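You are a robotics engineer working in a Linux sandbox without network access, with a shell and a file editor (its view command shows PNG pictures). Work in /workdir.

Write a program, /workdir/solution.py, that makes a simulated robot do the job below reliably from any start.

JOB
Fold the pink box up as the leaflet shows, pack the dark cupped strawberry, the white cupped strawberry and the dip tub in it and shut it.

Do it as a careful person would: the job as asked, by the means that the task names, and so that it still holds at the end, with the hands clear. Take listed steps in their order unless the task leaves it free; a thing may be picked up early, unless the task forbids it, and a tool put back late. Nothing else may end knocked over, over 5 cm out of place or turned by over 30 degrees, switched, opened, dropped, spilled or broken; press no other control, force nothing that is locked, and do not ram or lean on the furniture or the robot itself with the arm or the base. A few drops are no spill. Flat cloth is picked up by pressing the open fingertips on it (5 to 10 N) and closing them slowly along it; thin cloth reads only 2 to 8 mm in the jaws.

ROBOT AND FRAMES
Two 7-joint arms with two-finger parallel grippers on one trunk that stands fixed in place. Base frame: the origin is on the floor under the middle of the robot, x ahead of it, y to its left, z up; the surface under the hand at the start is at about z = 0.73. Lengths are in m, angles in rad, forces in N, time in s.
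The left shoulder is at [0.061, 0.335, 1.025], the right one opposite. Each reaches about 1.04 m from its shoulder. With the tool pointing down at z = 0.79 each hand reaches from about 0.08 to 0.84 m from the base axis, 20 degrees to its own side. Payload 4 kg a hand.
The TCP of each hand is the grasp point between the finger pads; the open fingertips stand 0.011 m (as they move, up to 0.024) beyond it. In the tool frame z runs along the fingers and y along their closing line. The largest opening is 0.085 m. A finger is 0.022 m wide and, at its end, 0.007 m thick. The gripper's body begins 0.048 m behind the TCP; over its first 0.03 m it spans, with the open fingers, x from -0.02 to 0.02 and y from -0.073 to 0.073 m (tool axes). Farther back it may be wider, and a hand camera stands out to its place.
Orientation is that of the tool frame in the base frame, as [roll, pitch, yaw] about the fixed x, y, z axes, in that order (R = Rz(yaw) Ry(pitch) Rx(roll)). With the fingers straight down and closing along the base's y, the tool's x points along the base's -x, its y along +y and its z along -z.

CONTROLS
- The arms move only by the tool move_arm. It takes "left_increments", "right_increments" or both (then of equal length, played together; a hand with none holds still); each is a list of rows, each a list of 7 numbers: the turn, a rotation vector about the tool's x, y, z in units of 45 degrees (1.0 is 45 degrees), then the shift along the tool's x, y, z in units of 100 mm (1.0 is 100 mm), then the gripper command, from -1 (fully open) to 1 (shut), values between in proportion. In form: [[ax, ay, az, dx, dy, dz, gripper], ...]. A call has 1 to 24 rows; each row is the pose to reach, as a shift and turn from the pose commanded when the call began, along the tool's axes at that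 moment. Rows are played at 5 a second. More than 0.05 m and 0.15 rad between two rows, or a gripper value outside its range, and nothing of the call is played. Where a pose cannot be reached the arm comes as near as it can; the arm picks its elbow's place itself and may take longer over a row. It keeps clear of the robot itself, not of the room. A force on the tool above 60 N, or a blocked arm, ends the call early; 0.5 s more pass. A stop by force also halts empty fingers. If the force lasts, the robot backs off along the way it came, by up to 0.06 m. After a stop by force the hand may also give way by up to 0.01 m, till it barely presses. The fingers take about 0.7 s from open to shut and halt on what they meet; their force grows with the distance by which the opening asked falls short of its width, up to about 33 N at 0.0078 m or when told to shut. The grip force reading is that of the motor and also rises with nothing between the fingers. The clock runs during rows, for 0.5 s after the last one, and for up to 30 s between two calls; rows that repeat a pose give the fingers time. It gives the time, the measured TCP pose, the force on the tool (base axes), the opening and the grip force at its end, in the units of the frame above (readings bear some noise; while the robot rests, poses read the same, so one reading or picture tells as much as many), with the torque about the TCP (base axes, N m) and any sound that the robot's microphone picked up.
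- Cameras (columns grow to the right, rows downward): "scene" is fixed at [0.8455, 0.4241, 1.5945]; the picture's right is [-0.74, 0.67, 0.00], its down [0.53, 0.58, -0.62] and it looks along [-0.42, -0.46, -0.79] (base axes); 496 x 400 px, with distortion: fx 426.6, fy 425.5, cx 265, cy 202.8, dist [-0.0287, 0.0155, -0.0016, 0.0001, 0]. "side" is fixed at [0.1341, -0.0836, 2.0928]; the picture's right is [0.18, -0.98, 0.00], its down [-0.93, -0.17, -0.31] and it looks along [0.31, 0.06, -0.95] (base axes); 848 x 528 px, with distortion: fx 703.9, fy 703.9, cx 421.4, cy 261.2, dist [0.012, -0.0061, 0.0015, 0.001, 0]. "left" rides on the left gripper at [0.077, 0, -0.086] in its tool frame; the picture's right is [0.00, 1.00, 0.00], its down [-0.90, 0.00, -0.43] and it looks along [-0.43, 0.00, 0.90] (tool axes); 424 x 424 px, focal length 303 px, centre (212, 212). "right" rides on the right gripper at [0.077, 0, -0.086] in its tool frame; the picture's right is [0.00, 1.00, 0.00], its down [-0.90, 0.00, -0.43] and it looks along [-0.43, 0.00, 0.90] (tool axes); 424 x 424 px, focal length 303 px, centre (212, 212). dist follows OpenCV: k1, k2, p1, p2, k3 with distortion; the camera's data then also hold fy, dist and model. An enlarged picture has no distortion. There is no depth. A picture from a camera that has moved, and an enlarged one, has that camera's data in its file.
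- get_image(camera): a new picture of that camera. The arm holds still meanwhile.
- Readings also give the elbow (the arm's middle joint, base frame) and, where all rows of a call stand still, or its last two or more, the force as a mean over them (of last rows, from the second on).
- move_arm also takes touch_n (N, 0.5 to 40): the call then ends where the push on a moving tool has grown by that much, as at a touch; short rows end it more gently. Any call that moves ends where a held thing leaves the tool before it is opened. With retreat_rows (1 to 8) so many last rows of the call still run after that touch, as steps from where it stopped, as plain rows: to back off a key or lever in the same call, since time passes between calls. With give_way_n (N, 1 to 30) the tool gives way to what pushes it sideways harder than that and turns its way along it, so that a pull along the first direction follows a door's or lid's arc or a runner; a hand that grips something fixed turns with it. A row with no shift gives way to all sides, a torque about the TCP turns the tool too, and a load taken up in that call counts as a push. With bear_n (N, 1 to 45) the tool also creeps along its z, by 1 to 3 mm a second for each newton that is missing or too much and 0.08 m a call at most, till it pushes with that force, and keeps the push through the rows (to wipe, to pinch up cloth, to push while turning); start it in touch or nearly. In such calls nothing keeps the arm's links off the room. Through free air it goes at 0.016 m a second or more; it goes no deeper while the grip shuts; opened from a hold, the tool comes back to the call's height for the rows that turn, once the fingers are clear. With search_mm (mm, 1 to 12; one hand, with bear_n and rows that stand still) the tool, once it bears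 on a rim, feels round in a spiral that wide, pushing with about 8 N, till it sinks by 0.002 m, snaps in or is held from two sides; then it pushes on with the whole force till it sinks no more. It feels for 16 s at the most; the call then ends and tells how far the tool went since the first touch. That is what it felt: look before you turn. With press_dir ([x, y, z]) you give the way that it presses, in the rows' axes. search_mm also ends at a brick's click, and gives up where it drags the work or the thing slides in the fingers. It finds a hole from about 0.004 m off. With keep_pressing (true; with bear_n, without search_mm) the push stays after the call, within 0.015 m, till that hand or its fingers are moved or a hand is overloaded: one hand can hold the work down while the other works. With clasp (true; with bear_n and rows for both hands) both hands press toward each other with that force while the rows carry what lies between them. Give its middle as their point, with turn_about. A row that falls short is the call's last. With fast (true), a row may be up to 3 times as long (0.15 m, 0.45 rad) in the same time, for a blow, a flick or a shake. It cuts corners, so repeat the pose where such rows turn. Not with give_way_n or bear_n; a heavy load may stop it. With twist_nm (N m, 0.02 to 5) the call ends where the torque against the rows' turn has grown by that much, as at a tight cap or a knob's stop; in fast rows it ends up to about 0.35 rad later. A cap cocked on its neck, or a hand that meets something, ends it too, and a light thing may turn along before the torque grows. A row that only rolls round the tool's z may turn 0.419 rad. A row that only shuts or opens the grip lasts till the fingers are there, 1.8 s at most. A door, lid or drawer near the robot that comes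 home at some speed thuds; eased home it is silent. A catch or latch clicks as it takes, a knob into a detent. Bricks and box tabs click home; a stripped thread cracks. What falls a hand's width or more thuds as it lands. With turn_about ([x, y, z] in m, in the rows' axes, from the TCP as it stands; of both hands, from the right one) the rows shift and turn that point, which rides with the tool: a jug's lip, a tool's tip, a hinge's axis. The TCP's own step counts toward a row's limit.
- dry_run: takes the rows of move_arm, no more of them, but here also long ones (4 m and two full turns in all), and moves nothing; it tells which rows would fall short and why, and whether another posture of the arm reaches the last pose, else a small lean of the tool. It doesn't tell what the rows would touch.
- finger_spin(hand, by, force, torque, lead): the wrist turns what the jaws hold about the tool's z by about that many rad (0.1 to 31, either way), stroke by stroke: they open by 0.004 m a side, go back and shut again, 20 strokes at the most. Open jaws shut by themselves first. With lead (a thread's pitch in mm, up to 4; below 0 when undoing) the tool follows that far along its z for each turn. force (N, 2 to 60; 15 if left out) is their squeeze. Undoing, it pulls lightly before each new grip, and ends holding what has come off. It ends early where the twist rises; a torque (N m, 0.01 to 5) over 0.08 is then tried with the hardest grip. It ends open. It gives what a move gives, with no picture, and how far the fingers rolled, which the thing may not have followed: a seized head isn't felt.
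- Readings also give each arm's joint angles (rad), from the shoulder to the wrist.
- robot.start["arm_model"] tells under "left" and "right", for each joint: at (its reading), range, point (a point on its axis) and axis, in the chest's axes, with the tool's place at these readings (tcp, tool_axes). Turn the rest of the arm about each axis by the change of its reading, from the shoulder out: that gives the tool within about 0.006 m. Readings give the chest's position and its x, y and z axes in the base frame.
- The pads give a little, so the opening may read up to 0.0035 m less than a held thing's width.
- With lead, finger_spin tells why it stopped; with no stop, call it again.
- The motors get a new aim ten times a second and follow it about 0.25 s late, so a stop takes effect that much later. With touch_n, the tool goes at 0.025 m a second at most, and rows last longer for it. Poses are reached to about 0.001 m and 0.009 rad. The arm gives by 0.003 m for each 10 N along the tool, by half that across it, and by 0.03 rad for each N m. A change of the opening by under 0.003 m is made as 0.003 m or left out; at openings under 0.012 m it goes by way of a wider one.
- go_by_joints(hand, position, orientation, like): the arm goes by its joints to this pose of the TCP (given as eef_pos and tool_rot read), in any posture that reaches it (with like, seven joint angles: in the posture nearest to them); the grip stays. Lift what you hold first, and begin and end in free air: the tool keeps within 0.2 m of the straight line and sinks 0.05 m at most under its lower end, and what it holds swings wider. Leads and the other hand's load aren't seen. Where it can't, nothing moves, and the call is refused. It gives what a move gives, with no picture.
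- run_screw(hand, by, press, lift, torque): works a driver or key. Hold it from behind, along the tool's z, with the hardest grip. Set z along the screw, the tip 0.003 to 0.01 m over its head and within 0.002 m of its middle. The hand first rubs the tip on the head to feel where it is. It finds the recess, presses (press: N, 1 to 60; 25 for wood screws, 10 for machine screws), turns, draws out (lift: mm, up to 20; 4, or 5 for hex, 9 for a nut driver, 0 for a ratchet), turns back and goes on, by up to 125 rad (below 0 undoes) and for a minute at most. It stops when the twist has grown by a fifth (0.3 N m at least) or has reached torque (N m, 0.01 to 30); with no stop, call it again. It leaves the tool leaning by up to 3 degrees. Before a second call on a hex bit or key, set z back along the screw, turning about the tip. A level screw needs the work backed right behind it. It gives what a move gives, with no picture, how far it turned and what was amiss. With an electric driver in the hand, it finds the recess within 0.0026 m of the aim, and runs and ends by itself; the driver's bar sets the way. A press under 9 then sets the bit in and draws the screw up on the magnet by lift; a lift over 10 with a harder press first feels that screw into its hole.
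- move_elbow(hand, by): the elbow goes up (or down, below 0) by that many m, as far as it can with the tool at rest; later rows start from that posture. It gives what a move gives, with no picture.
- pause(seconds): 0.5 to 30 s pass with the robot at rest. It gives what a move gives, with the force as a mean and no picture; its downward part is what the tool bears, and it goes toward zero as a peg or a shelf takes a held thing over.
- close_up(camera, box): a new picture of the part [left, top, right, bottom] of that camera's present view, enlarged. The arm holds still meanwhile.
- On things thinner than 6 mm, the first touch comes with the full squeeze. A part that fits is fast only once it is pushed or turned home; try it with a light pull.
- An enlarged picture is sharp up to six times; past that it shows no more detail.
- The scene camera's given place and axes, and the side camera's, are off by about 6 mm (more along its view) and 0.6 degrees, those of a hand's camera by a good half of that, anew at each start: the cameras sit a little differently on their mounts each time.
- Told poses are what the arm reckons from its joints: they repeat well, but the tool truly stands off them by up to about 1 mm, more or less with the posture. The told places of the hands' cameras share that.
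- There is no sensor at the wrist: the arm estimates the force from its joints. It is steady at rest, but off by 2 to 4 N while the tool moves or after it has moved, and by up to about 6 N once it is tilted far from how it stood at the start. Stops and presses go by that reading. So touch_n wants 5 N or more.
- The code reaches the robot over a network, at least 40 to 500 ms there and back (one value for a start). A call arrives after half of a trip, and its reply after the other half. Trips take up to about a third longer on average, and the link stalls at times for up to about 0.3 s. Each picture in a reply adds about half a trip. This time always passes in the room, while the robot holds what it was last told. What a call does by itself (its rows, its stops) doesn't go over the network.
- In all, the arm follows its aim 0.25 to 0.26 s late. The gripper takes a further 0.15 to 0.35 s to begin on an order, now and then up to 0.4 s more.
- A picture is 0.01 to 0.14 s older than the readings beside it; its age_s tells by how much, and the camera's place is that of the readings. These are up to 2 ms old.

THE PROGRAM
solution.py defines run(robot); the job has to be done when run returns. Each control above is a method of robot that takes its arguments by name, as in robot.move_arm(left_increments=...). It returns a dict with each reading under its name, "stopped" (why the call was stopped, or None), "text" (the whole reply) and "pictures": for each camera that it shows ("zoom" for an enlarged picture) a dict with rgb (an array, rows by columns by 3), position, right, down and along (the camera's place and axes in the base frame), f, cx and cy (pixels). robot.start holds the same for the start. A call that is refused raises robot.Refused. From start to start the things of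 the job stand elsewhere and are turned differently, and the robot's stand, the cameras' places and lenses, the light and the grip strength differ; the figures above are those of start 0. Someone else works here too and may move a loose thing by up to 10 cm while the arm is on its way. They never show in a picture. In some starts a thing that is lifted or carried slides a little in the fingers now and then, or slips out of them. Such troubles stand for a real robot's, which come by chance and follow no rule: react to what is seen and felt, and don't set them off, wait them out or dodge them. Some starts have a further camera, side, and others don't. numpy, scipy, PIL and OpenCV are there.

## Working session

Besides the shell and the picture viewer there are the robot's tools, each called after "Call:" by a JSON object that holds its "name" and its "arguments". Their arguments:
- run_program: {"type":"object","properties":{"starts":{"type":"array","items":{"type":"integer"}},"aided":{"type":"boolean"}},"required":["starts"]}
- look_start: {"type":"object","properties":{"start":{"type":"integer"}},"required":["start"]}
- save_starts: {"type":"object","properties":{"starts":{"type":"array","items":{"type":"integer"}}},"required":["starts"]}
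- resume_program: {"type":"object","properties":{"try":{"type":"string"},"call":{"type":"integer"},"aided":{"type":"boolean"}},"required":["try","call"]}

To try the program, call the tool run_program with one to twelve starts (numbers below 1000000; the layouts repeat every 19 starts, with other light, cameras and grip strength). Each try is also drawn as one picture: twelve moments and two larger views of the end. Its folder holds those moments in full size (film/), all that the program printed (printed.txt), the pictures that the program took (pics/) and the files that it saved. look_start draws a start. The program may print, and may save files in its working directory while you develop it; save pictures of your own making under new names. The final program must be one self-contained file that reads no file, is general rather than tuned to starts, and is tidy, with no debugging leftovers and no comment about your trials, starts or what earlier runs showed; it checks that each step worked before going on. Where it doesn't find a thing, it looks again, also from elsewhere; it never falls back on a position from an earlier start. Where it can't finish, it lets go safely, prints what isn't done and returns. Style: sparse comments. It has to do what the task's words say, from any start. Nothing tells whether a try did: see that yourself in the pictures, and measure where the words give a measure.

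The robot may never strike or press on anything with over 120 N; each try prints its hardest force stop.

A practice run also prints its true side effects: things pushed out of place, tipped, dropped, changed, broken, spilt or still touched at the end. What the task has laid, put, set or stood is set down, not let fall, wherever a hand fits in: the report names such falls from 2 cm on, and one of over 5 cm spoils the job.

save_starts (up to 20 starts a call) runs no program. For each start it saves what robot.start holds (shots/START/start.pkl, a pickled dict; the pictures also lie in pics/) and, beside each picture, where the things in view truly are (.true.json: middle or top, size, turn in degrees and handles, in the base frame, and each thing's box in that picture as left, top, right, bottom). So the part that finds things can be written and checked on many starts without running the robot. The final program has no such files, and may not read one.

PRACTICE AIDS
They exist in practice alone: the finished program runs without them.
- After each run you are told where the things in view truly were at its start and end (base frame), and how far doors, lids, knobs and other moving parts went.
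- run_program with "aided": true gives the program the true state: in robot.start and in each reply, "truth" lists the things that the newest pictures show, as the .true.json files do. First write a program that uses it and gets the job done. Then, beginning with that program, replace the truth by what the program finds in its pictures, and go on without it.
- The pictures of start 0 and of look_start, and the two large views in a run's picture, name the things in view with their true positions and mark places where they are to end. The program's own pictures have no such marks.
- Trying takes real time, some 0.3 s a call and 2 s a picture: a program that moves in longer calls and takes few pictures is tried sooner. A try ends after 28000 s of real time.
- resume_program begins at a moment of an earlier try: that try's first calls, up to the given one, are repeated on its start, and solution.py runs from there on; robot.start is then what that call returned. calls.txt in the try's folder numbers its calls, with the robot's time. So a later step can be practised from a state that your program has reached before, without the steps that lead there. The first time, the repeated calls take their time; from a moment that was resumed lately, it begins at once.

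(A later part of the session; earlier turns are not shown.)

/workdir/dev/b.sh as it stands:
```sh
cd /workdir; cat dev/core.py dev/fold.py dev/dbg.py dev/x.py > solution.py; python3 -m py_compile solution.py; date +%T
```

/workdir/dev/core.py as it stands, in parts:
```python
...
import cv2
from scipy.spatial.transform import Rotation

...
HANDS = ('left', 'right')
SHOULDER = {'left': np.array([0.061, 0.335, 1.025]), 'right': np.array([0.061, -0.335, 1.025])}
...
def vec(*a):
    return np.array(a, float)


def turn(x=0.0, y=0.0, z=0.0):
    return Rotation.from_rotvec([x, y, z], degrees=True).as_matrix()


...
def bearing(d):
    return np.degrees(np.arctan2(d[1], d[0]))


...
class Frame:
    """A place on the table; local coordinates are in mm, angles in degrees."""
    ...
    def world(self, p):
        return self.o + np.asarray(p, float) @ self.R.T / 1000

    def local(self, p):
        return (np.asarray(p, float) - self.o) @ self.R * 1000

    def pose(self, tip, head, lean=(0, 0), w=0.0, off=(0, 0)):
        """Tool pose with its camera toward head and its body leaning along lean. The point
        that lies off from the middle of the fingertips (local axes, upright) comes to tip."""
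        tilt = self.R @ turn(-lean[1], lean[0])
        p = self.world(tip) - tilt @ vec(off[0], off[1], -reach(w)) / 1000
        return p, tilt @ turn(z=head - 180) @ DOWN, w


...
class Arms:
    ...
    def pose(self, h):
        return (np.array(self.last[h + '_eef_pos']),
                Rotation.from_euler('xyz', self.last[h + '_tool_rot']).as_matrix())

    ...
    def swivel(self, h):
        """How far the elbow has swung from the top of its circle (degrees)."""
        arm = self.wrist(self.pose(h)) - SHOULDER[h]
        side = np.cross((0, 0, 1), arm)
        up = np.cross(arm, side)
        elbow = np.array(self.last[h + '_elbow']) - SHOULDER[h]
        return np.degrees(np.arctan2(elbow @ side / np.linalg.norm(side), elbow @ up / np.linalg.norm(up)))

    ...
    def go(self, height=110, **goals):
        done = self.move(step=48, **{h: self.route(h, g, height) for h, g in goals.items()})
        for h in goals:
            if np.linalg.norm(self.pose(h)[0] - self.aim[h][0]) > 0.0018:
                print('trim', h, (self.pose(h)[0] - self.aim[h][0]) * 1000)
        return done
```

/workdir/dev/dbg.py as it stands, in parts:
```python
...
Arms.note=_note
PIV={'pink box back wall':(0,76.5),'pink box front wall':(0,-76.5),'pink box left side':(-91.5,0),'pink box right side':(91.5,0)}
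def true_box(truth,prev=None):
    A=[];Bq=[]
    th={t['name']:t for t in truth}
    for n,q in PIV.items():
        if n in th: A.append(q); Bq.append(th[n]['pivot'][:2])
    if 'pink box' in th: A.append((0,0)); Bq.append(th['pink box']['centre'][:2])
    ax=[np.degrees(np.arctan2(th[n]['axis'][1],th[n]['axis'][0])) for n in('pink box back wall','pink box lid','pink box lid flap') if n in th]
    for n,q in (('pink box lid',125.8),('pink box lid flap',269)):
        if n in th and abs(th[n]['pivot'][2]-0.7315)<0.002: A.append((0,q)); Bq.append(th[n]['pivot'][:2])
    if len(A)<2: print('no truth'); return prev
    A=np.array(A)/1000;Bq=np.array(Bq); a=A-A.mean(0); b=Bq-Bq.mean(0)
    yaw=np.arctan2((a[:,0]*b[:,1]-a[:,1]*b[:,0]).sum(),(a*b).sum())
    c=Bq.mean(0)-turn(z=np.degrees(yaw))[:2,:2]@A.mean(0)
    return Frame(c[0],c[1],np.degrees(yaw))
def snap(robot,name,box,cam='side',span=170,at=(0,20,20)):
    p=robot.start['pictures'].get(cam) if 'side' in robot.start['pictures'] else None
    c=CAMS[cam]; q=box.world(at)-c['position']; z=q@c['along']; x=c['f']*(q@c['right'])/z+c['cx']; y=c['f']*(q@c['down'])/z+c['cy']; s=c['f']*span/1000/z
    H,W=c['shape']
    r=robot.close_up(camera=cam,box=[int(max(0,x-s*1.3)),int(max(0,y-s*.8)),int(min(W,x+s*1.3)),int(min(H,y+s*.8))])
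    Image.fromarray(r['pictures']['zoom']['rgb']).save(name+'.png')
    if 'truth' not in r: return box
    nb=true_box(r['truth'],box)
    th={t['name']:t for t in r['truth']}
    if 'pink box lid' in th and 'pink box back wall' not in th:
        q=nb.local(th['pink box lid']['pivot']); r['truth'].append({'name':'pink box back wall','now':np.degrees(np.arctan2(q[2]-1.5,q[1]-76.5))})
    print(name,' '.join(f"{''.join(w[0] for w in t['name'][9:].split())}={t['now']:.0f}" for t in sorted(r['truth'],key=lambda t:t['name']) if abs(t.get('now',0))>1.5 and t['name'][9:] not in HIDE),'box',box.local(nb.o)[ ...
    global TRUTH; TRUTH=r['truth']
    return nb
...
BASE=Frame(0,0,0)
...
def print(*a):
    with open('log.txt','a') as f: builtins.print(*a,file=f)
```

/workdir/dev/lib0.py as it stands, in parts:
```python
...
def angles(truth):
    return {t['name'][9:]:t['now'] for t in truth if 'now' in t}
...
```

View /workdir/view/m.png

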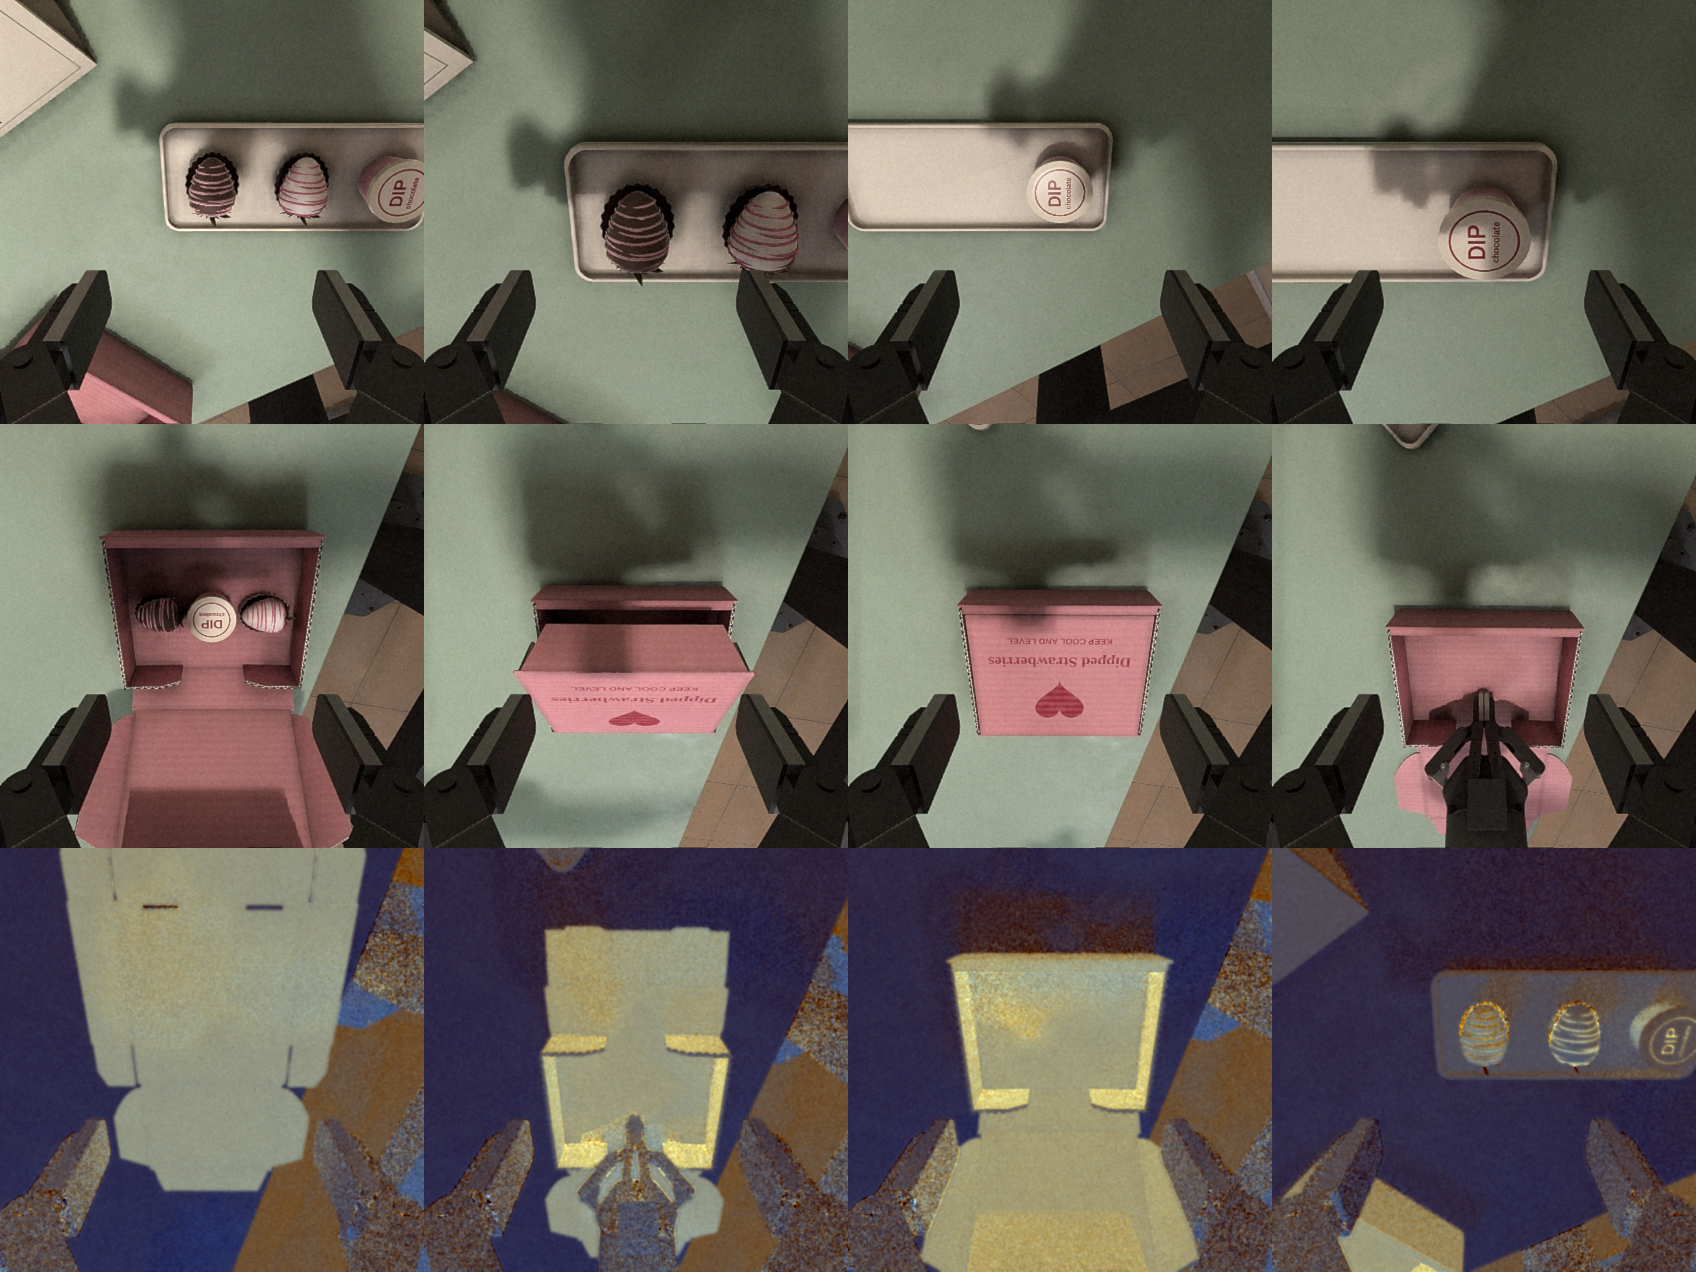

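```bash
cd /workdir && cat > dev/see.py <<'EOF'


def band(v0, v1, half0, half1=None):
    half1 = half1 or half0
    return [(-half0, v0), (half0, v0), (half1, v1), (-half1, v1)]


# The blank as it lies flat: name -> (parent, a point on the crease, direction away from it, outline).
PANELS = {
    'base': (None, (0, 0), (0, 1), band(-76.5, 76.5, 91.5)),
    'front': ('base', (0, -76.5), (0, -1), band(-76.5, -125.7, 93)),
    'rim': ('front', (0, -125.7), (0, -1), band(-125.7, -132.4, 89.5)),
    'inner': ('rim', (0, -132.4), (0, -1), band(-132.4, -180, 89.3, 86.5)),
    'back': ('base', (0, 76.5), (0, 1), band(76.5, 125.8, 91.5)),
    'lid': ('back', (0, 125.8), (0, 1), band(125.8, 269, 87)),
    'flap': ('lid', (0, 269), (0, 1), band(269, 309, 81.5, 70.5)),
}
SIDES = {-1: 'left', 1: 'right'}
for su, name in SIDES.items():
    PANELS[name + ' side'] = ('base', (su * 91.5, 0), (su, 0), (band(-73.2, 73.2, 24.65) + vec(116.15, 0)) * (su, 1))
    for sv, end, ear in ((-1, 133.2, ' front ear'), (1, 129.7, ' back ear')):
        outline = vec((94.5, 73.2), (139.3, 73.2), (139.3, end - 19), (129.3, end), (94.5, end))
        PANELS[name + ear] = (name + ' side', (0, sv * 73.2), (0, sv), outline * (su, sv))
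    outline = vec((87, 131), (95, 133), (102, 137), (110, 145), (118, 156), (128.5, 176), (128.5, 246), (87, 261))
    PANELS[name + ' wing'] = ('lid', (su * 87, 0), (su, 0), outline * (su, 1))


def faces(angles, eye):
    """Outlines (box frame) of the panels' faces that an eye sees, with the creases at these angles."""
    placed, outlines = {None: (np.eye(3), vec(0, 0, 1.5))}, []
    for name, (parent, crease, out, outline) in PANELS.items():
        R, t = placed[parent]
        if angles.get(name):
            fold = turn(out[1] * angles[name], -out[0] * angles[name])
            R, t = R @ fold, t + R @ (np.eye(3) - fold)[:, :2] @ crease
        placed[name] = R, t
        points = np.asarray(outline) @ R[:, :2].T + t
        outlines.append(points + 1.5 * R[:, 2] * np.sign((eye - points[0]) @ R[:, 2]))
    return outlines


class View:
    """A picture, with the error of its camera's mount (mm, degrees; camera axes)."""

    def __init__(self, picture, mount=None):
        self.picture, self.mount = picture, np.zeros(6) if mount is None else mount
        self.eye = np.array(picture['position'])
        self.axes = np.array([picture[k] for k in ('right', 'down', 'along')])
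        rgb = np.asarray(picture['rgb'], np.float32)
        self.red, self.light = rgb[..., 0] - rgb[..., 1], np.log(rgb.mean(2) + 8)
        r, g, b = np.moveaxis(np.log(cv2.GaussianBlur(rgb, (0, 0), 1.3) + 8), 2, 0)
        magenta, lit = (r + b) / 2 - g, g > np.log(45)
        magenta -= np.percentile(magenta[lit], 10)
        # 1 on the pink card, -1 on the table, 0 on what may hide either.
        self.card = np.float32((magenta > 0.19) & (r > np.log(55))) - ((magenta < 0.045) & lit)

    def project(self, points):
        c = self.picture
        q = (points - self.eye) @ self.axes.T @ turn(*self.mount[3:]).T + self.mount[:3] / 1000
        x, y = np.moveaxis(q[..., :2] / np.maximum(q[..., 2:], 0.02), -1, 0)
        if c.get('dist') is not None:
            r2 = np.minimum(x * x + y * y, 1)
            x, y = vec(x, y) * (1 + r2 * (c['dist'][0] + r2 * c['dist'][1]))
        return np.stack([c['f'] * x + c['cx'], c.get('fy', c['f']) * y + c['cy']], -1) - 0.5

    def read(self, image, pixels, outside=0.0):
        grid = np.float32(pixels).reshape(len(pixels), -1, 2)
        return cv2.remap(image, grid, None, cv2.INTER_LINEAR, borderValue=outside).reshape(pixels.shape[:-1])

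    def cover(self, box, angles):
        mask = np.zeros(self.card.shape, np.uint8)
        for outline in faces(angles, box.local(self.eye)):
            cv2.fillConvexPoly(mask, np.int32(self.project(box.world(outline)) * 16), 1, shift=4)
        return np.float32(cv2.morphologyEx(mask, cv2.MORPH_CLOSE, np.ones((5, 5))))

    def agreement(self, box, angles):
        return (self.cover(box, angles) * self.card).sum()

    def edges(self, box, angles, span):
        """Pairs points on the model's silhouette with the card's edge within span pixels."""
        outlines = faces(angles, box.local(self.eye))
        corners = np.concatenate(outlines)
        first = np.cumsum([0] + [len(o) for o in outlines])
        ends = np.concatenate([np.roll(np.arange(a, b), -1) for a, b in zip(first, first[1:])])
        mix = []
        for i, j in enumerate(ends):
            n = int(np.linalg.norm(corners[j] - corners[i]) / 7)
            mix += [np.bincount((i, j), (1 - t, t), len(corners)) for t in (np.arange(n) + 0.5) / max(n, 1)]
        mix = np.array(mix)
        at = self.project(box.world(mix @ corners))
        start = np.argmax((mix > 0) & (mix[:, ends] > 0), 1)
        along = self.project(box.world(corners[ends[start]])) - self.project(box.world(corners[start]))
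        along /= np.linalg.norm(along, axis=1, keepdims=True) + 1e-9
        cover = self.cover(box, angles)
        normal = along[:, ::-1] * (1, -1)
        side = self.read(cover, at - 2.5 * normal, np.nan) - self.read(cover, at + 2.5 * normal, np.nan)
        keep = np.abs(side) > 0.9
        mix, at, along, normal = mix[keep], at[keep], along[keep], normal[keep] * np.sign(side[keep, None])
        if not keep.any():
            return mix, at, normal, 0
        steps = np.arange(-span - 1, span + 1.1, 0.5)
        line = at[:, None] + steps[:, None] * normal[:, None]
        red = np.mean([self.read(self.red, line + k * along[:, None], np.nan) for k in range(-2, 3)], 0)
        drop = np.nan_to_num(red[:, :-4] - red[:, 4:])
        peak = np.argmax(drop, 1)
        weight = np.maximum(drop - drop.max(1, keepdims=True) / 2, 0) * (abs(np.arange(drop.shape[1]) - peak[:, None]) <= 3)
        found = at + normal * (weight @ steps[2:-2] / (weight.sum(1) + 1e-9))[:, None]
        good = (drop.max(1) > 8) & (self.read(self.card, found - 3 * normal) > 0.5) & (self.read(self.card, found + 3 * normal) < 0.5)
        return mix[good], found[good], normal[good], len(at)


def fit(views, box, angles, free=(), mounts=(), spans=(12, 6, 3)):
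    """Fits the box's place, the free creases and the listed mounts to the card's edges.
    Gives place, angles and the share of the silhouette that was found where it belongs."""
    def unpack(x):
        for i, mount in enumerate(mounts):
            mount[:] = x[3 + len(free) + 6 * i:][:6]
        return (Frame(box.x + x[0] / 1000, box.y + x[1] / 1000, box.yaw + x[2]),
                {**angles, **{name: angles.get(name, 0) + a for name, a in zip(free, x[3:])}})

    def misses(x):
        frame, now = unpack(x)
        gaps = [((view.project(frame.world(mix @ np.concatenate(faces(now, frame.local(view.eye))))) - found) * normal).sum(1)
                for view, (mix, found, normal, _) in zip(views, pairs)]
        return np.concatenate(gaps + [x / spread])

    spread = np.r_[30, 30, 10, [10] * len(free), [4, 4, 4, 0.4, 0.4, 0.4] * len(mounts)]
    x = np.concatenate([np.zeros(3 + len(free)), *mounts])
    for span in spans:
        pairs = [view.edges(*unpack(x), span) for view in views]
        x = least_squares(misses, x, loss='cauchy', f_scale=span / 4, x_scale=spread, max_nfev=12).x
    share = (np.abs(misses(x)[:-len(x)]) < 1.5).sum() / max(sum(p[3] for p in pairs), 60)
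    return (*unpack(x), share)


def search(views, around, angles, far, yaws):
    """The place within far mm and these turns where the model covers most card and least table."""
    points = np.concatenate([(o + o.mean(0) * k) / (1 + k) for o in faces(angles, vec(0, 0, 1000)) for k in (0.1, 0.7)])
    for shifts, turns in ((np.arange(-far, far + 1, 14.0), yaws), (np.arange(-12, 13, 3.0), np.arange(-6, 7, 2))):
        grid = np.stack(np.meshgrid(shifts, shifts, [0]), -1).reshape(-1, 1, 3) / 1000
        frames = [Frame(around.x, around.y, around.yaw + a) for a in turns]
        score = np.array([sum(v.read(v.card, v.project(f.world(points) + grid)).sum(1) for v in views) for f in frames])
        i, j = np.unravel_index(np.argmax(score), score.shape)
        around = Frame(*(around.o + grid[j, 0])[:2], frames[i].yaw)
    return around
EOF
sed -i 's/^from scipy.spatial.transform import Rotation/from scipy.optimize import least_squares\nfrom scipy.spatial.transform import Rotation/' dev/core.py
cat > dev/off.py <<'EOF'
# offline helpers
import pickle,glob,time,json
exec(open('/workdir/dev/core.py').read()); exec(open('/workdir/dev/see.py').read())
_d=open('/workdir/dev/dbg.py').read(); exec(_d[_d.index('PIV='):_d.index('def snap')])
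from PIL import Image
np.set_printoptions(precision=2,suppress=True,linewidth=170)
NAMES={'front wall':'front','wall top':'rim','inner wall':'inner','back wall':'back','lid flap':'flap','left lid wing':'left wing','right lid wing':'right wing'}
def true_angles(truth): return {NAMES.get(t['name'][9:],t['name'][9:]):t['now'] for t in truth if 'now' in t}
def err(b,t): return np.r_[t.local(b.o)[:2],(b.yaw-t.yaw+180)%360-180]
def draw(v,box,angles,span=3):
    im=np.array(v.picture['rgb']); im=cv2.resize(im,None,fx=2,fy=2)
    for o in faces(angles,box.local(v.eye)): cv2.polylines(im,[np.int32((v.project(box.world(o))*2+.5)*16)],True,(0,255,255),1,cv2.LINE_AA,4)
    for p in v.edges(box,angles,span)[1]: cv2.circle(im,tuple(np.int32(p*2+1)),2,(0,0,255),-1)
    return im
def mont(ims,cols,w=None):
    h0,w0=ims[0].shape[:2]; w=w or w0; h=h0*w//w0
    m=np.zeros((h*((len(ims)+cols-1)//cols),w*cols,3),np.uint8)
    for i,im in enumerate(ims): m[h*(i//cols):h*(i//cols+1),w*(i%cols):w*(i%cols+1)]=cv2.resize(im,(w,h),interpolation=cv2.INTER_AREA)
    Image.fromarray(m).save('/workdir/view/m.png')
EOF
cat > /tmp/t1.py <<'EOF'
exec(open('/workdir/dev/off.py').read())
for s in range(19):
    d=pickle.load(open(f'/workdir/shots/{s}/start.pkl','rb'))
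    truth=[]
    for f in glob.glob(f'/workdir/shots/{s}/pics/*.true.json'):
        j=json.load(open(f)); truth+=j if isinstance(j,list) else j['things']
    tb=true_box(truth); t=time.time()
    views=[View(p) for k,p in d['pictures'].items() if k!='side']
    b=search(views,Frame(.48,0,0),{},220,np.arange(0,360,10))
    t1=time.time()-t
    b2,_,sh=fit(views,b,{})
    print(s,err(b,tb),err(b2,tb),round(sh,2),round(t1,1),round(time.time()-t,1))
for run in ['051_start0','052_start13','052_start2']:
    L=[pickle.load(open(f,'rb')) for f in sorted(glob.glob(f'/workdir/runs/{run}/look*cal*.pkl'))]
    tb=true_box(L[0]['truth']); M={h:np.zeros(6) for h in HANDS}
    for sel in (range(8),(1,3,4,6),(1,2,3,5,6,7)):
        M={h:np.zeros(6) for h in HANDS}; t=time.time()
        views=[View(L[i]['pic'],M[L[i]['hand']]) for i in sel]
        b,_,sh=fit(views,Frame(tb.x+.005,tb.y-.004,tb.yaw+1),{},mounts=list(M.values()))
        print(run,err(b,tb),round(sh,2),M['left'],M['right'],round(time.time()-t,1))
        if len(sel)==8: print([err(fit([v],b,{})[0],tb) for v in views])
EOF
python3 /tmp/t1.py
```

```text
0 [ -11.8   122.11 -177.96] [  -7.81  123.23 -176.98] 0.28 1.3 1.4
1 [  6.23 123.73 177.13] [ -1.11 129.05 177.41] 0.3 1.2 1.4
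2 [ -10.23  140.65 -174.03] [  -2.69  134.05 -175.93] 0.27 1.1 1.2
3 [  -4.53  119.05 -177.18] [  -2.41  129.5  -177.07] 0.3 1.2 1.3
4 [ 57.85 129.11 156.78] [ 45.66 129.58 159.34] 0.08 1.1 1.2
5 [ 4.13 -5.08  0.27] [ 3.14 -4.68 -0.02] 0.31 1.1 1.2
6 [202.66  99.11  93.3 ] [184.72 106.89  83.94] 0.07 1.2 1.3
7 [  -6.21  115.77 -175.02] [  -3.17  120.95 -176.25] 0.31 1.2 1.2
8 [ 2.12 11.9   0.53] [2.36 8.85 0.03] 0.74 1.0 1.1
9 [-6.2   3.52  0.38] [-3.79  2.16 -0.07] 0.58 1.3 1.4
10 [  -6.82  124.01 -175.22] [  -2.89  129.86 -177.32] 0.28 1.1 1.2
11 [ -15.65  116.61 -178.03] [ -12.85  126.74 -179.96] 0.23 1.3 1.4
12 [-4.72  3.9   0.32] [2.92 4.47 0.07] 0.42 1.3 1.4
13 [ 11.03 122.83 176.31] [ 10.56 131.93 175.91] 0.35 1.4 1.5
14 [   0.98  110.09 -179.08] [   7.44  116.99 -178.5 ] 0.17 1.4 1.5
15 [-7.95 -4.42 -0.28] [-3.56 -7.39 -0.14] 0.71 1.7 1.8
16 [ 11.55 121.4  178.23] [ 11.04 124.49 177.49] 0.21 1.8 2.1
17 [-0.86  8.07  0.1 ] [ 1.37  6.34 -1.3 ] 0.45 2.0 2.1
18 [-19.46   7.02  -1.48] [-19.39   2.75  -0.09] 0.45 1.6 1.7
051_start0 [-0.85 -1.17  0.14] 0.83 [-2.51 -0.95  0.73 -0.03 -0.1   0.42] [ 0.87  3.56  6.1  -0.08 -0.32  0.21] 0.8
[array([-0.81, -1.76,  0.14]), array([-0.9 , -1.73,  0.2 ]), array([-0.76, -1.91,  0.16]), array([-0.85, -1.41,  0.14]), array([-0.91,  0.61,  0.13]), array([-0.74,  1.35,  0.17]), array([-2.34,  1.82, -0.26]), array([-0.98,  1.22,  0.21])]
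051_start0 [-0.97 -1.57 -0.12] 0.8 [ 2.24 -1.84  0.48 -0.1  -0.39  0.13] [-0.37  2.74  6.23 -0.2  -0.08  0.01] 0.4
051_start0 [-0.83 -1.26  0.2 ] 0.81 [ 2.19 -3.66 -0.15 -0.24 -0.76  0.13] [ 0.1   3.13  6.06 -0.14 -0.22  0.31] 0.7
052_start13 [-1.26  1.04 -0.99] 0.95 [ 0.45  3.34  3.3  -0.21  0.29 -0.41] [-3.63  0.79 -5.27 -0.19  0.46 -0.72] 0.7
[array([-1.34,  2.27, -0.95]), array([-1.23,  1.81, -0.98]), array([-1.45,  1.51, -1.02]), array([-1.15,  1.86, -0.95]), array([-1.47,  0.23, -1.05]), array([-1.22,  0.39, -1.  ]), array([-1.19,  0.21, -0.96]), array([-1.22, -0.28, -0.95])]
052_start13 [-1.12  1.2  -0.77] 0.96 [ 1.72  1.22  3.36 -0.51  0.07 -0.2 ] [-2.93  0.07 -5.59 -0.26  0.32 -0.57] 0.4
052_start13 [-1.21  0.83 -1.  ] 0.95 [ 0.71  3.42  3.24 -0.21  0.27 -0.43] [-2.5   0.67 -5.41 -0.21  0.29 -0.76] 0.7
052_start2 [-1.04  0.49 -1.67] 0.92 [ 0.3  -0.69 -4.84 -0.47  0.94 -1.8 ] [-0.4  -1.11  5.12 -0.21  1.12 -1.51] 1.3
[array([-0.69, -0.15, -1.62]), array([-1.36,  0.32, -1.66]), array([-0.55,  0.04, -1.61]), array([-1.28,  0.3 , -1.67]), array([-1.29,  1.51, -1.7 ]), array([-0.9 ,  1.05, -1.65]), array([-0.8 ,  1.2 , -1.63]), array([-0.95,  0.52, -1.65])]
052_start2 [-1.35  0.59 -1.85] 0.88 [ 0.43  2.48 -5.5   0.03  0.98 -1.97] [ 0.09 -1.56  5.31 -0.28  1.09 -1.71] 0.4
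052_start2 [-1.34  0.47 -2.  ] 0.91 [ 0.36 -0.76 -4.73 -0.51  1.   -2.16] [-1.03 -2.07  5.14 -0.31  1.3  -1.8 ] 0.7
```

```bash
cd /workdir && cat > /tmp/t2.py <<'EOF'
exec(open('/workdir/dev/off.py').read())
names=[(n,i) for n,p in PANELS.items() for i in range(len(p[3]))]
flat=np.concatenate([np.asarray(p[3]) for p in PANELS.values()])
acc={}
ims=[]
for run in ['051_start0','052_start13','052_start2']:
    L=[pickle.load(open(f,'rb')) for f in sorted(glob.glob(f'/workdir/runs/{run}/look*cal*.pkl'))]
    tb=true_box(L[0]['truth']); M={h:np.zeros(6) for h in HANDS}
    views=[View(l['pic'],M[l['hand']]) for l in L]
    b,_,sh=fit(views,tb,{},mounts=list(M.values()))
    for k,v in enumerate(views):
        mix,found,normal,_=v.edges(b,{},5)
        P=mix@np.concatenate(faces({},b.local(v.eye)))
        q=v.project(b.world(P)); g=((found-q)*normal).sum(1)
        sc=np.linalg.norm(np.stack([((v.project(b.world(P+e))-q)*normal).sum(1) for e in np.eye(3)[:2]]),axis=0)
        for m,x in zip(mix,g/sc): acc.setdefault(tuple(np.nonzero(m)[0]),{}).setdefault(run,[]).append(x)
        if run=='051_start0' and k in(1,3,4,6): ims.append(draw(v,b,{}))
for k,a in sorted(acc.items()): print(names[k[0]][0],flat[k[0]],flat[k[1]],[(len(x),round(float(np.median(x)),1)) for x in a.values()])
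mont(ims,2,700)
EOF
python3 /tmp/t2.py
```

```text
inner [ -89.3 -132.4] [ -86.5 -180. ] [(24, -0.4), (29, -0.4), (26, -0.7)]
inner [  89.3 -132.4] [  86.5 -180. ] [(29, -0.2), (30, -0.5), (30, -0.4)]
inner [  86.5 -180. ] [ -86.5 -180. ] [(96, 0.7), (96, 1.5), (95, 0.6)]
lid [-87.  125.8] [-87. 269.] [(7, 0.8), (9, 1.0), (7, 0.8)]
lid [ 87.  125.8] [ 87. 269.] [(7, 0.9), (8, 0.7), (6, 0.9)]
lid [ 87. 269.] [-87. 269.] [(8, 0.8), (7, -0.5), (7, 0.4)]
flap [-81.5 269. ] [-70.5 309. ] [(12, 0.9), (15, 0.5), (14, 0.6)]
flap [ 81.5 269. ] [ 70.5 309. ] [(15, 0.4), (16, 0.4), (15, 0.5)]
flap [ 70.5 309. ] [-70.5 309. ] [(47, 1.6), (46, -0.4), (44, 0.5)]
left side [-140.8  -73.2] [-140.8   73.2] [(98, 0.1), (119, 0.2), (107, 0.0)]
left front ear [-94.5 -73.2] [ -94.5 -133.2] [(1, -0.2), (2, -0.3), (1, 0.0)]
left front ear [-139.3  -73.2] [-139.3 -114.2] [(20, -0.3), (24, -0.4), (20, -0.4)]
left front ear [-139.3 -114.2] [-129.3 -133.2] [(12, -0.2), (12, -0.3), (10, -0.8)]
left front ear [-129.3 -133.2] [ -94.5 -133.2] [(16, 1.1), (20, -0.2), (16, 0.9)]
left back ear [-94.5  73.2] [-94.5 129.7] [(1, -0.4), (1, 0.1)]
left back ear [-139.3   73.2] [-139.3  110.7] [(25, -0.1), (30, -0.2), (26, -0.4)]
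left back ear [-139.3  110.7] [-129.3  129.7] [(17, -0.6), (20, -0.9), (16, -0.8)]
left back ear [-129.3  129.7] [-94.5 129.7] [(23, -0.3), (26, -0.3), (22, -0.1)]
left wing [-87. 131.] [-95. 133.] [(4, -1.2), (4, -0.4), (4, -0.5)]
left wing [-95. 133.] [-102.  137.] [(3, -0.2), (3, 0.4), (4, -0.4)]
left wing [-102.  137.] [-110.  145.] [(7, -0.3), (8, -0.2), (8, -0.4)]
left wing [-110.  145.] [-118.  156.] [(8, -1.0), (7, 0.1), (8, -0.5)]
left wing [-118.  156.] [-128.5  176. ] [(21, -1.1), (20, 0.0), (20, -0.6)]
left wing [-128.5  176. ] [-128.5  246. ] [(57, -0.2), (54, -0.1), (44, -0.3)]
left wing [-128.5  246. ] [-87. 261.] [(26, 1.3), (30, 0.3), (30, 0.4)]
right side [140.8 -73.2] [140.8  73.2] [(118, 0.0), (119, 0.2), (118, -0.0)]
right front ear [ 94.5 -73.2] [  94.5 -133.2] [(1, -0.8), (1, 0.0), (1, -0.6)]
right front ear [139.3 -73.2] [ 139.3 -114.2] [(25, -0.4), (24, -0.3), (25, -0.5)]
right front ear [ 139.3 -114.2] [ 129.3 -133.2] [(14, -0.5), (12, -0.4), (13, -0.4)]
right front ear [ 129.3 -133.2] [  94.5 -133.2] [(20, 0.6), (20, 0.2), (20, 0.6)]
right back ear [94.5 73.2] [ 94.5 129.7] [(1, -0.7), (3, -0.5), (1, -0.0)]
right back ear [139.3  73.2] [139.3 110.7] [(30, -0.5), (30, -0.3), (30, -0.4)]
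right back ear [139.3 110.7] [129.3 129.7] [(20, -0.6), (20, -0.8), (19, -0.5)]
right back ear [129.3 129.7] [ 94.5 129.7] [(24, -0.4), (26, 0.8), (25, 0.0)]
right wing [ 87. 131.] [ 95. 133.] [(3, -0.1), (4, -0.4), (4, -0.5)]
right wing [ 95. 133.] [102. 137.] [(2, -1.4), (4, -0.2), (3, -0.6)]
right wing [102. 137.] [110. 145.] [(8, -0.8), (8, -0.2), (8, -0.3)]
right wing [110. 145.] [118. 156.] [(7, -0.2), (7, 0.2), (8, -0.2)]
right wing [118. 156.] [128.5 176. ] [(18, -0.8), (21, 0.1), (21, -0.4)]
right wing [128.5 176. ] [128.5 246. ] [(49, -0.4), (54, -0.2), (50, -0.2)]
right wing [128.5 246. ] [ 87. 261.] [(24, 0.9), (30, 0.1), (18, 0.8)]
```

View /workdir/view/m.png

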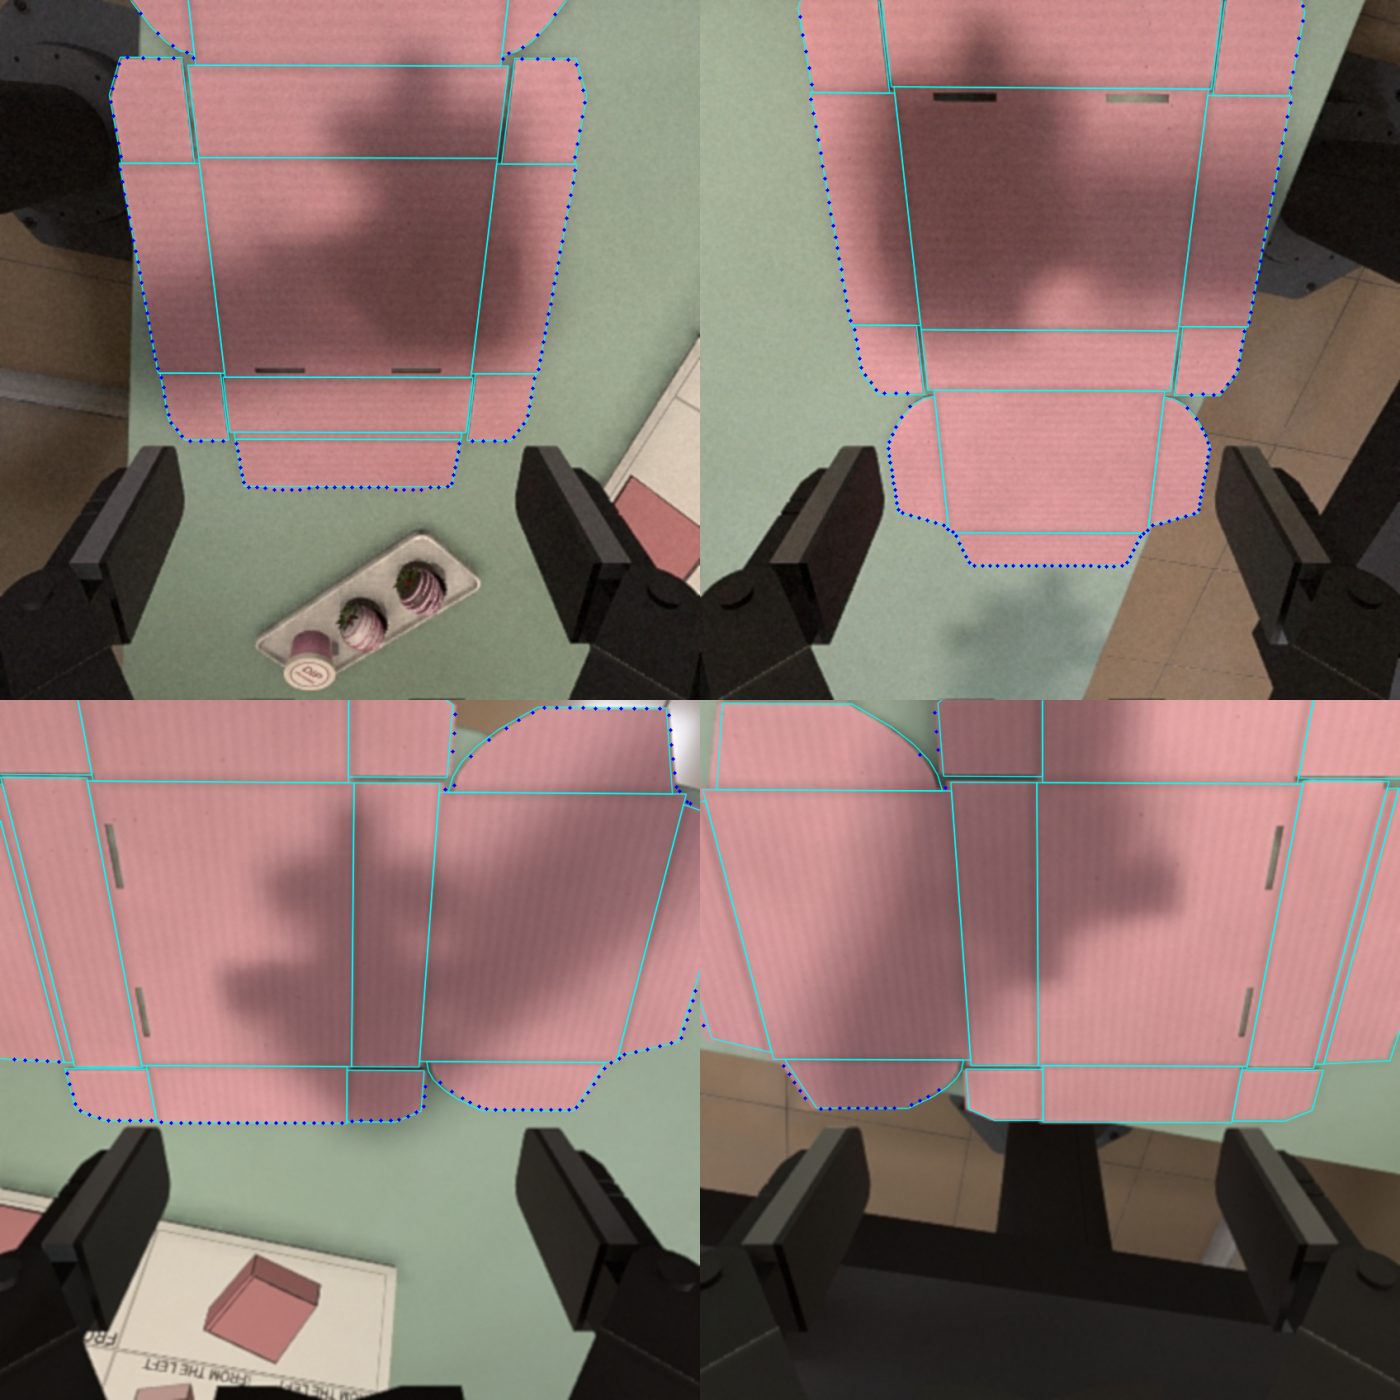

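```bash
cd /workdir && python3 - <<'EOF'
s=open('dev/see.py').read()
s=s.replace("""        magenta -= np.percentile(magenta[lit], 10)
""","""        magenta -= np.percentile(cv2.blur(magenta, (7, 7))[lit], 2)
""").replace("(magenta > 0.19) & (r > np.log(55))) - ((magenta < 0.045) & lit)","(magenta > 0.2) & (r > np.log(55))) - ((magenta < 0.06) & lit)")
s=s.replace("""    points = np.concatenate([(o + o.mean(0) * k) / (1 + k) for o in faces(angles, vec(0, 0, 1000)) for k in (0.1, 0.7)])
""","""    points, chance = [], np.random.default_rng(0)
    for o in faces(angles, vec(0, 0, 1000)):
        for b, c in zip(o[1:], o[2:]):
            count = round(np.linalg.norm(np.cross(b - o[0], c - o[0])) / 400)
            points += list(chance.dirichlet((1, 1, 1), count) @ (o[0], b, c))
""")
s=s.replace("band(-132.4, -180, 89.3, 86.5)","band(-132.4, -180.5, 89, 86)")
open('dev/see.py','w').write(s)
EOF
cat > /tmp/t1.py <<'EOF'
exec(open('/workdir/dev/off.py').read())
ims=[]
for s in range(19):
    d=pickle.load(open(f'/workdir/shots/{s}/start.pkl','rb'))
    truth=[]
    for f in glob.glob(f'/workdir/shots/{s}/pics/*.true.json'):
        j=json.load(open(f)); truth+=j if isinstance(j,list) else j['things']
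    tb=true_box(truth); t=time.time()
    views=[View(p) for k,p in d['pictures'].items() if k!='side']
    b=search(views,Frame(.48,0.03,0),{},220,np.arange(-48,49,8))
    b1=search([View(d['pictures']['scene'])],Frame(.48,0.03,0),{},220,np.arange(-48,49,8))
    print(s,err(b,tb).round(),err(b1,tb).round(),round(time.time()-t,1))
L=[pickle.load(open(f,'rb')) for f in sorted(glob.glob(f'/workdir/runs/051_start0/look*.pkl'))]
M=np.zeros(6); tb=true_box(L[0]['truth'])
views=[View(l['pic'],M) for l in L[:4]]; print(err(fit(views,tb,{},mounts=[M])[0],tb),M)
for k,n in ((22,'dark cupped strawberry'),(23,'dark cupped strawberry'),(25,'white cupped strawberry'),(26,'white cupped strawberry'),(28,'dip tub'),(29,'dip tub')):
  t=[t for t in L[k]['truth'] if t['name']==n][0]; F=Frame(*t['centre'][:2],t['yaw']); v=View(L[k]['pic'],M); print(t)
  for z in ((12,18) if n!='dip tub' else (35,4)):
    g=np.stack(np.meshgrid(np.arange(-40,40,.25),np.arange(-40,40,.25),[z]),-1)[:,:,0]
    q=np.float32(v.project(F.world(g))); im=cv2.remap(np.array(v.picture['rgb']),q,None,cv2.INTER_CUBIC)
    im=np.uint8(255*(im/255.)**.6)
    for r in (21,) if n!='dip tub' else (24,19): cv2.circle(im,(160,160),r*4,(0,255,255),1)
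    ims.append(im)
mont(ims,4)
EOF
python3 /tmp/t1.py
```

```text
0 [-4.  2.  0.] [-8.  9.  0.] 3.0
1 [-1.  1.  1.] [-8.  3. -1.] 2.9
2 [ 2. 13. -0.] [-1. 13. -0.] 3.3
3 [3. 4. 1.] [3. 4. 1.] 3.0
4 [ 3. -2.  1.] [-2.  3.  1.] 2.8
5 [  5. -20.  -2.] [ 17. -21.   0.] 3.3
6 [9. 4. 1.] [ 9.  1. -1.] 3.1
7 [21. -6. -1.] [24. -4.  1.] 3.0
8 [2. 8. 1.] [-1. 11.  1.] 3.3
9 [-4.  1.  0.] [-10.   1.   0.] 3.0
10 [1. 2. 1.] [4. 5. 1.] 3.0
11 [-7.  1. -0.] [-12.   9.  -0.] 3.1
12 [-0.  2.  0.] [-6. -3.  0.] 3.0
13 [4. 4. 0.] [7. 4. 0.] 2.7
14 [7. 0. 1.] [ 10. -16.  -1.] 2.9
15 [-6. -6. -0.] [-6. -9. -0.] 2.7
16 [ 7. -3.  0.] [13. -8.  0.] 2.7
17 [3. 5. 0.] [7. 7. 0.] 3.0
18 [-11.   1.   1.] [-19.   7.   1.] 2.8
[-0.94 -1.63 -0.18] [ 0.16  2.84  6.08 -0.17 -0.14 -0.08]
{'name': 'dark cupped strawberry', 'centre': [0.613, -0.218, 0.752], 'size': [0.042, 0.052, 0.037], 'yaw': 55.0, 'tilt': 0, 'foot_top_z': [0.734, 0.771]}
{'name': 'dark cupped strawberry', 'centre': [0.613, -0.218, 0.752], 'size': [0.042, 0.052, 0.037], 'yaw': 55.0, 'tilt': 0, 'foot_top_z': [0.734, 0.771]}
{'name': 'white cupped strawberry', 'centre': [0.573, -0.275, 0.752], 'size': [0.042, 0.052, 0.037], 'yaw': 55.0, 'tilt': 0, 'foot_top_z': [0.734, 0.771]}
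{'name': 'white cupped strawberry', 'centre': [0.573, -0.275, 0.752], 'size': [0.042, 0.052, 0.037], 'yaw': 55.0, 'tilt': 0, 'foot_top_z': [0.734, 0.771]}
{'name': 'dip tub', 'centre': [0.533, -0.333, 0.749], 'size': [0.048, 0.048, 0.031], 'yaw': -35.0, 'tilt': 0, 'foot_top_z': [0.734, 0.765]}
{'name': 'dip tub', 'centre': [0.533, -0.333, 0.749], 'size': [0.048, 0.048, 0.031], 'yaw': -35.0, 'tilt': 0, 'foot_top_z': [0.734, 0.765]}
```

View /workdir/view/m.png

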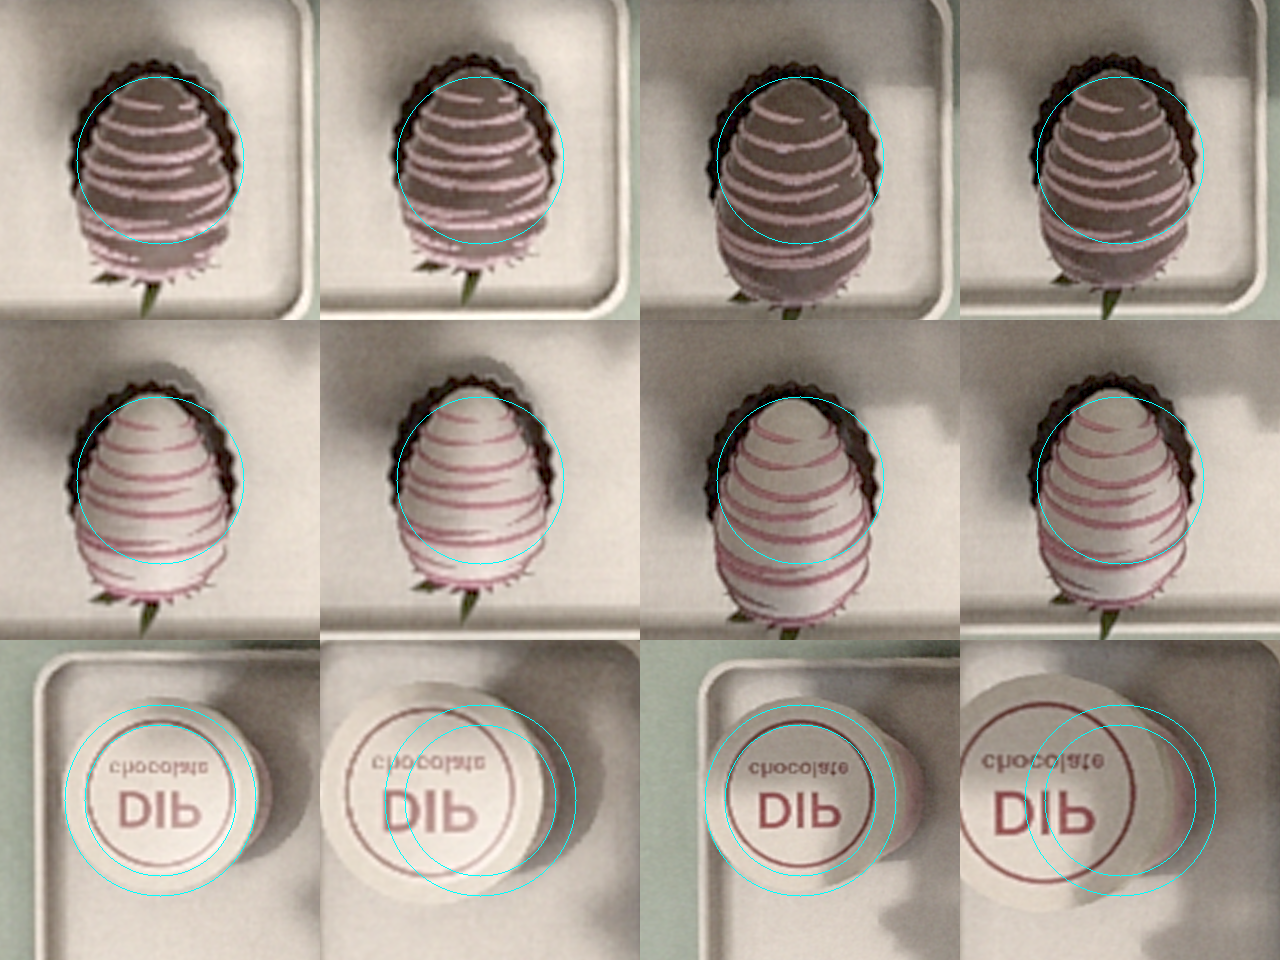

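```bash
cd /workdir
python3 - <<'EOF'
s=open('dev/see.py').read()
s=s.replace("""    share = (np.abs(misses(x)[:-len(x)]) < 1.5).sum() / max(sum(p[3] for p in pairs), 60)
    return (*unpack(x), share)
""","""    hits = np.split(np.abs(misses(x)) < 1.5, np.cumsum([len(p[0]) for p in pairs]))
    return (*unpack(x), min(hit.sum() / max(p[3], 40) for hit, p in zip(hits, pairs)))
""")
open('dev/see.py','w').write(s)
EOF
sed -i 's#dev/core.py dev/fold.py#dev/core.py dev/see.py dev/fold.py#' dev/b.sh
cat > dev/x.py <<'EOF'
def run(robot):
    arms=Arms(robot); things={t['name']:t for t in robot.start['truth']}
    data=[]
    def view(h,frame,u,v,head,z,name):
        arms.go(150,**{h:frame.pose((u,v,z),head,w=85)})
        r=robot.get_image(camera=h); p=dict(r['pictures'][h]); things.update({t['name']:t for t in r['truth']})
        data.append(dict(pic=p,hand=h,truth=r['truth'],name=name,time=arms.last['time'])); return p
    box=search([View(p) for p in robot.start['pictures'].values()],Frame(.48,0.03,0),{},220,np.arange(-48,49,8))
    M={}
    arms.go(200,right=BASE.pose((420,-300,280),300,w=85))
    for h,spots in (('left',((0,-80,270,160),(0,230,270,200),(0,230,450,140))),('right',((0,90,430,160),(0,-100,430,200),(0,-110,270,140)))):
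        M[h]=np.zeros(6)
        views=[View(view(h,box,*s,'cal'),M[h]) for s in spots]
        b=search(views,box,{},112,np.arange(-24,25,8))
        box,_,share=fit(views,b,{},mounts=[M[h]],spans=(16,8,4,3))
        tb=true_box(list(things.values()))
        print(h,tb.local(box.o)[:2],round(box.yaw-tb.yaw,2),round(share,2),M[h])
        if h=='left': arms.go(200,left=box.pose((0,330,210),450,w=85))
    view('right',BASE,500,-270,270,280,'survey')
    view('right',BASE,500,-270,360,280,'survey')
    for name in ('dark cupped strawberry','white cupped strawberry','dip tub'):
        if name not in things: continue
        t=things[name]; item=Frame(*t['centre'][:2],t['yaw']+(90 if name=='dip tub' else 0))
        az=bearing(item.o-SHOULDER['right'])
        head=min((90,270),key=lambda a:abs((item.yaw+a-az+60+180)%360-180))
        view('right',item,8,-6,head+25,150,name)
        view('right',item,0,0,head,85,name)
        print(name,item.local(things[name]['centre'])[:2],round(arms.swivel('right')),arms.last['right_elbow'])
    pickle.dump((data,M),open('data.pkl','wb'))
EOF
sh dev/b.sh
```

```text
02:38:57
```

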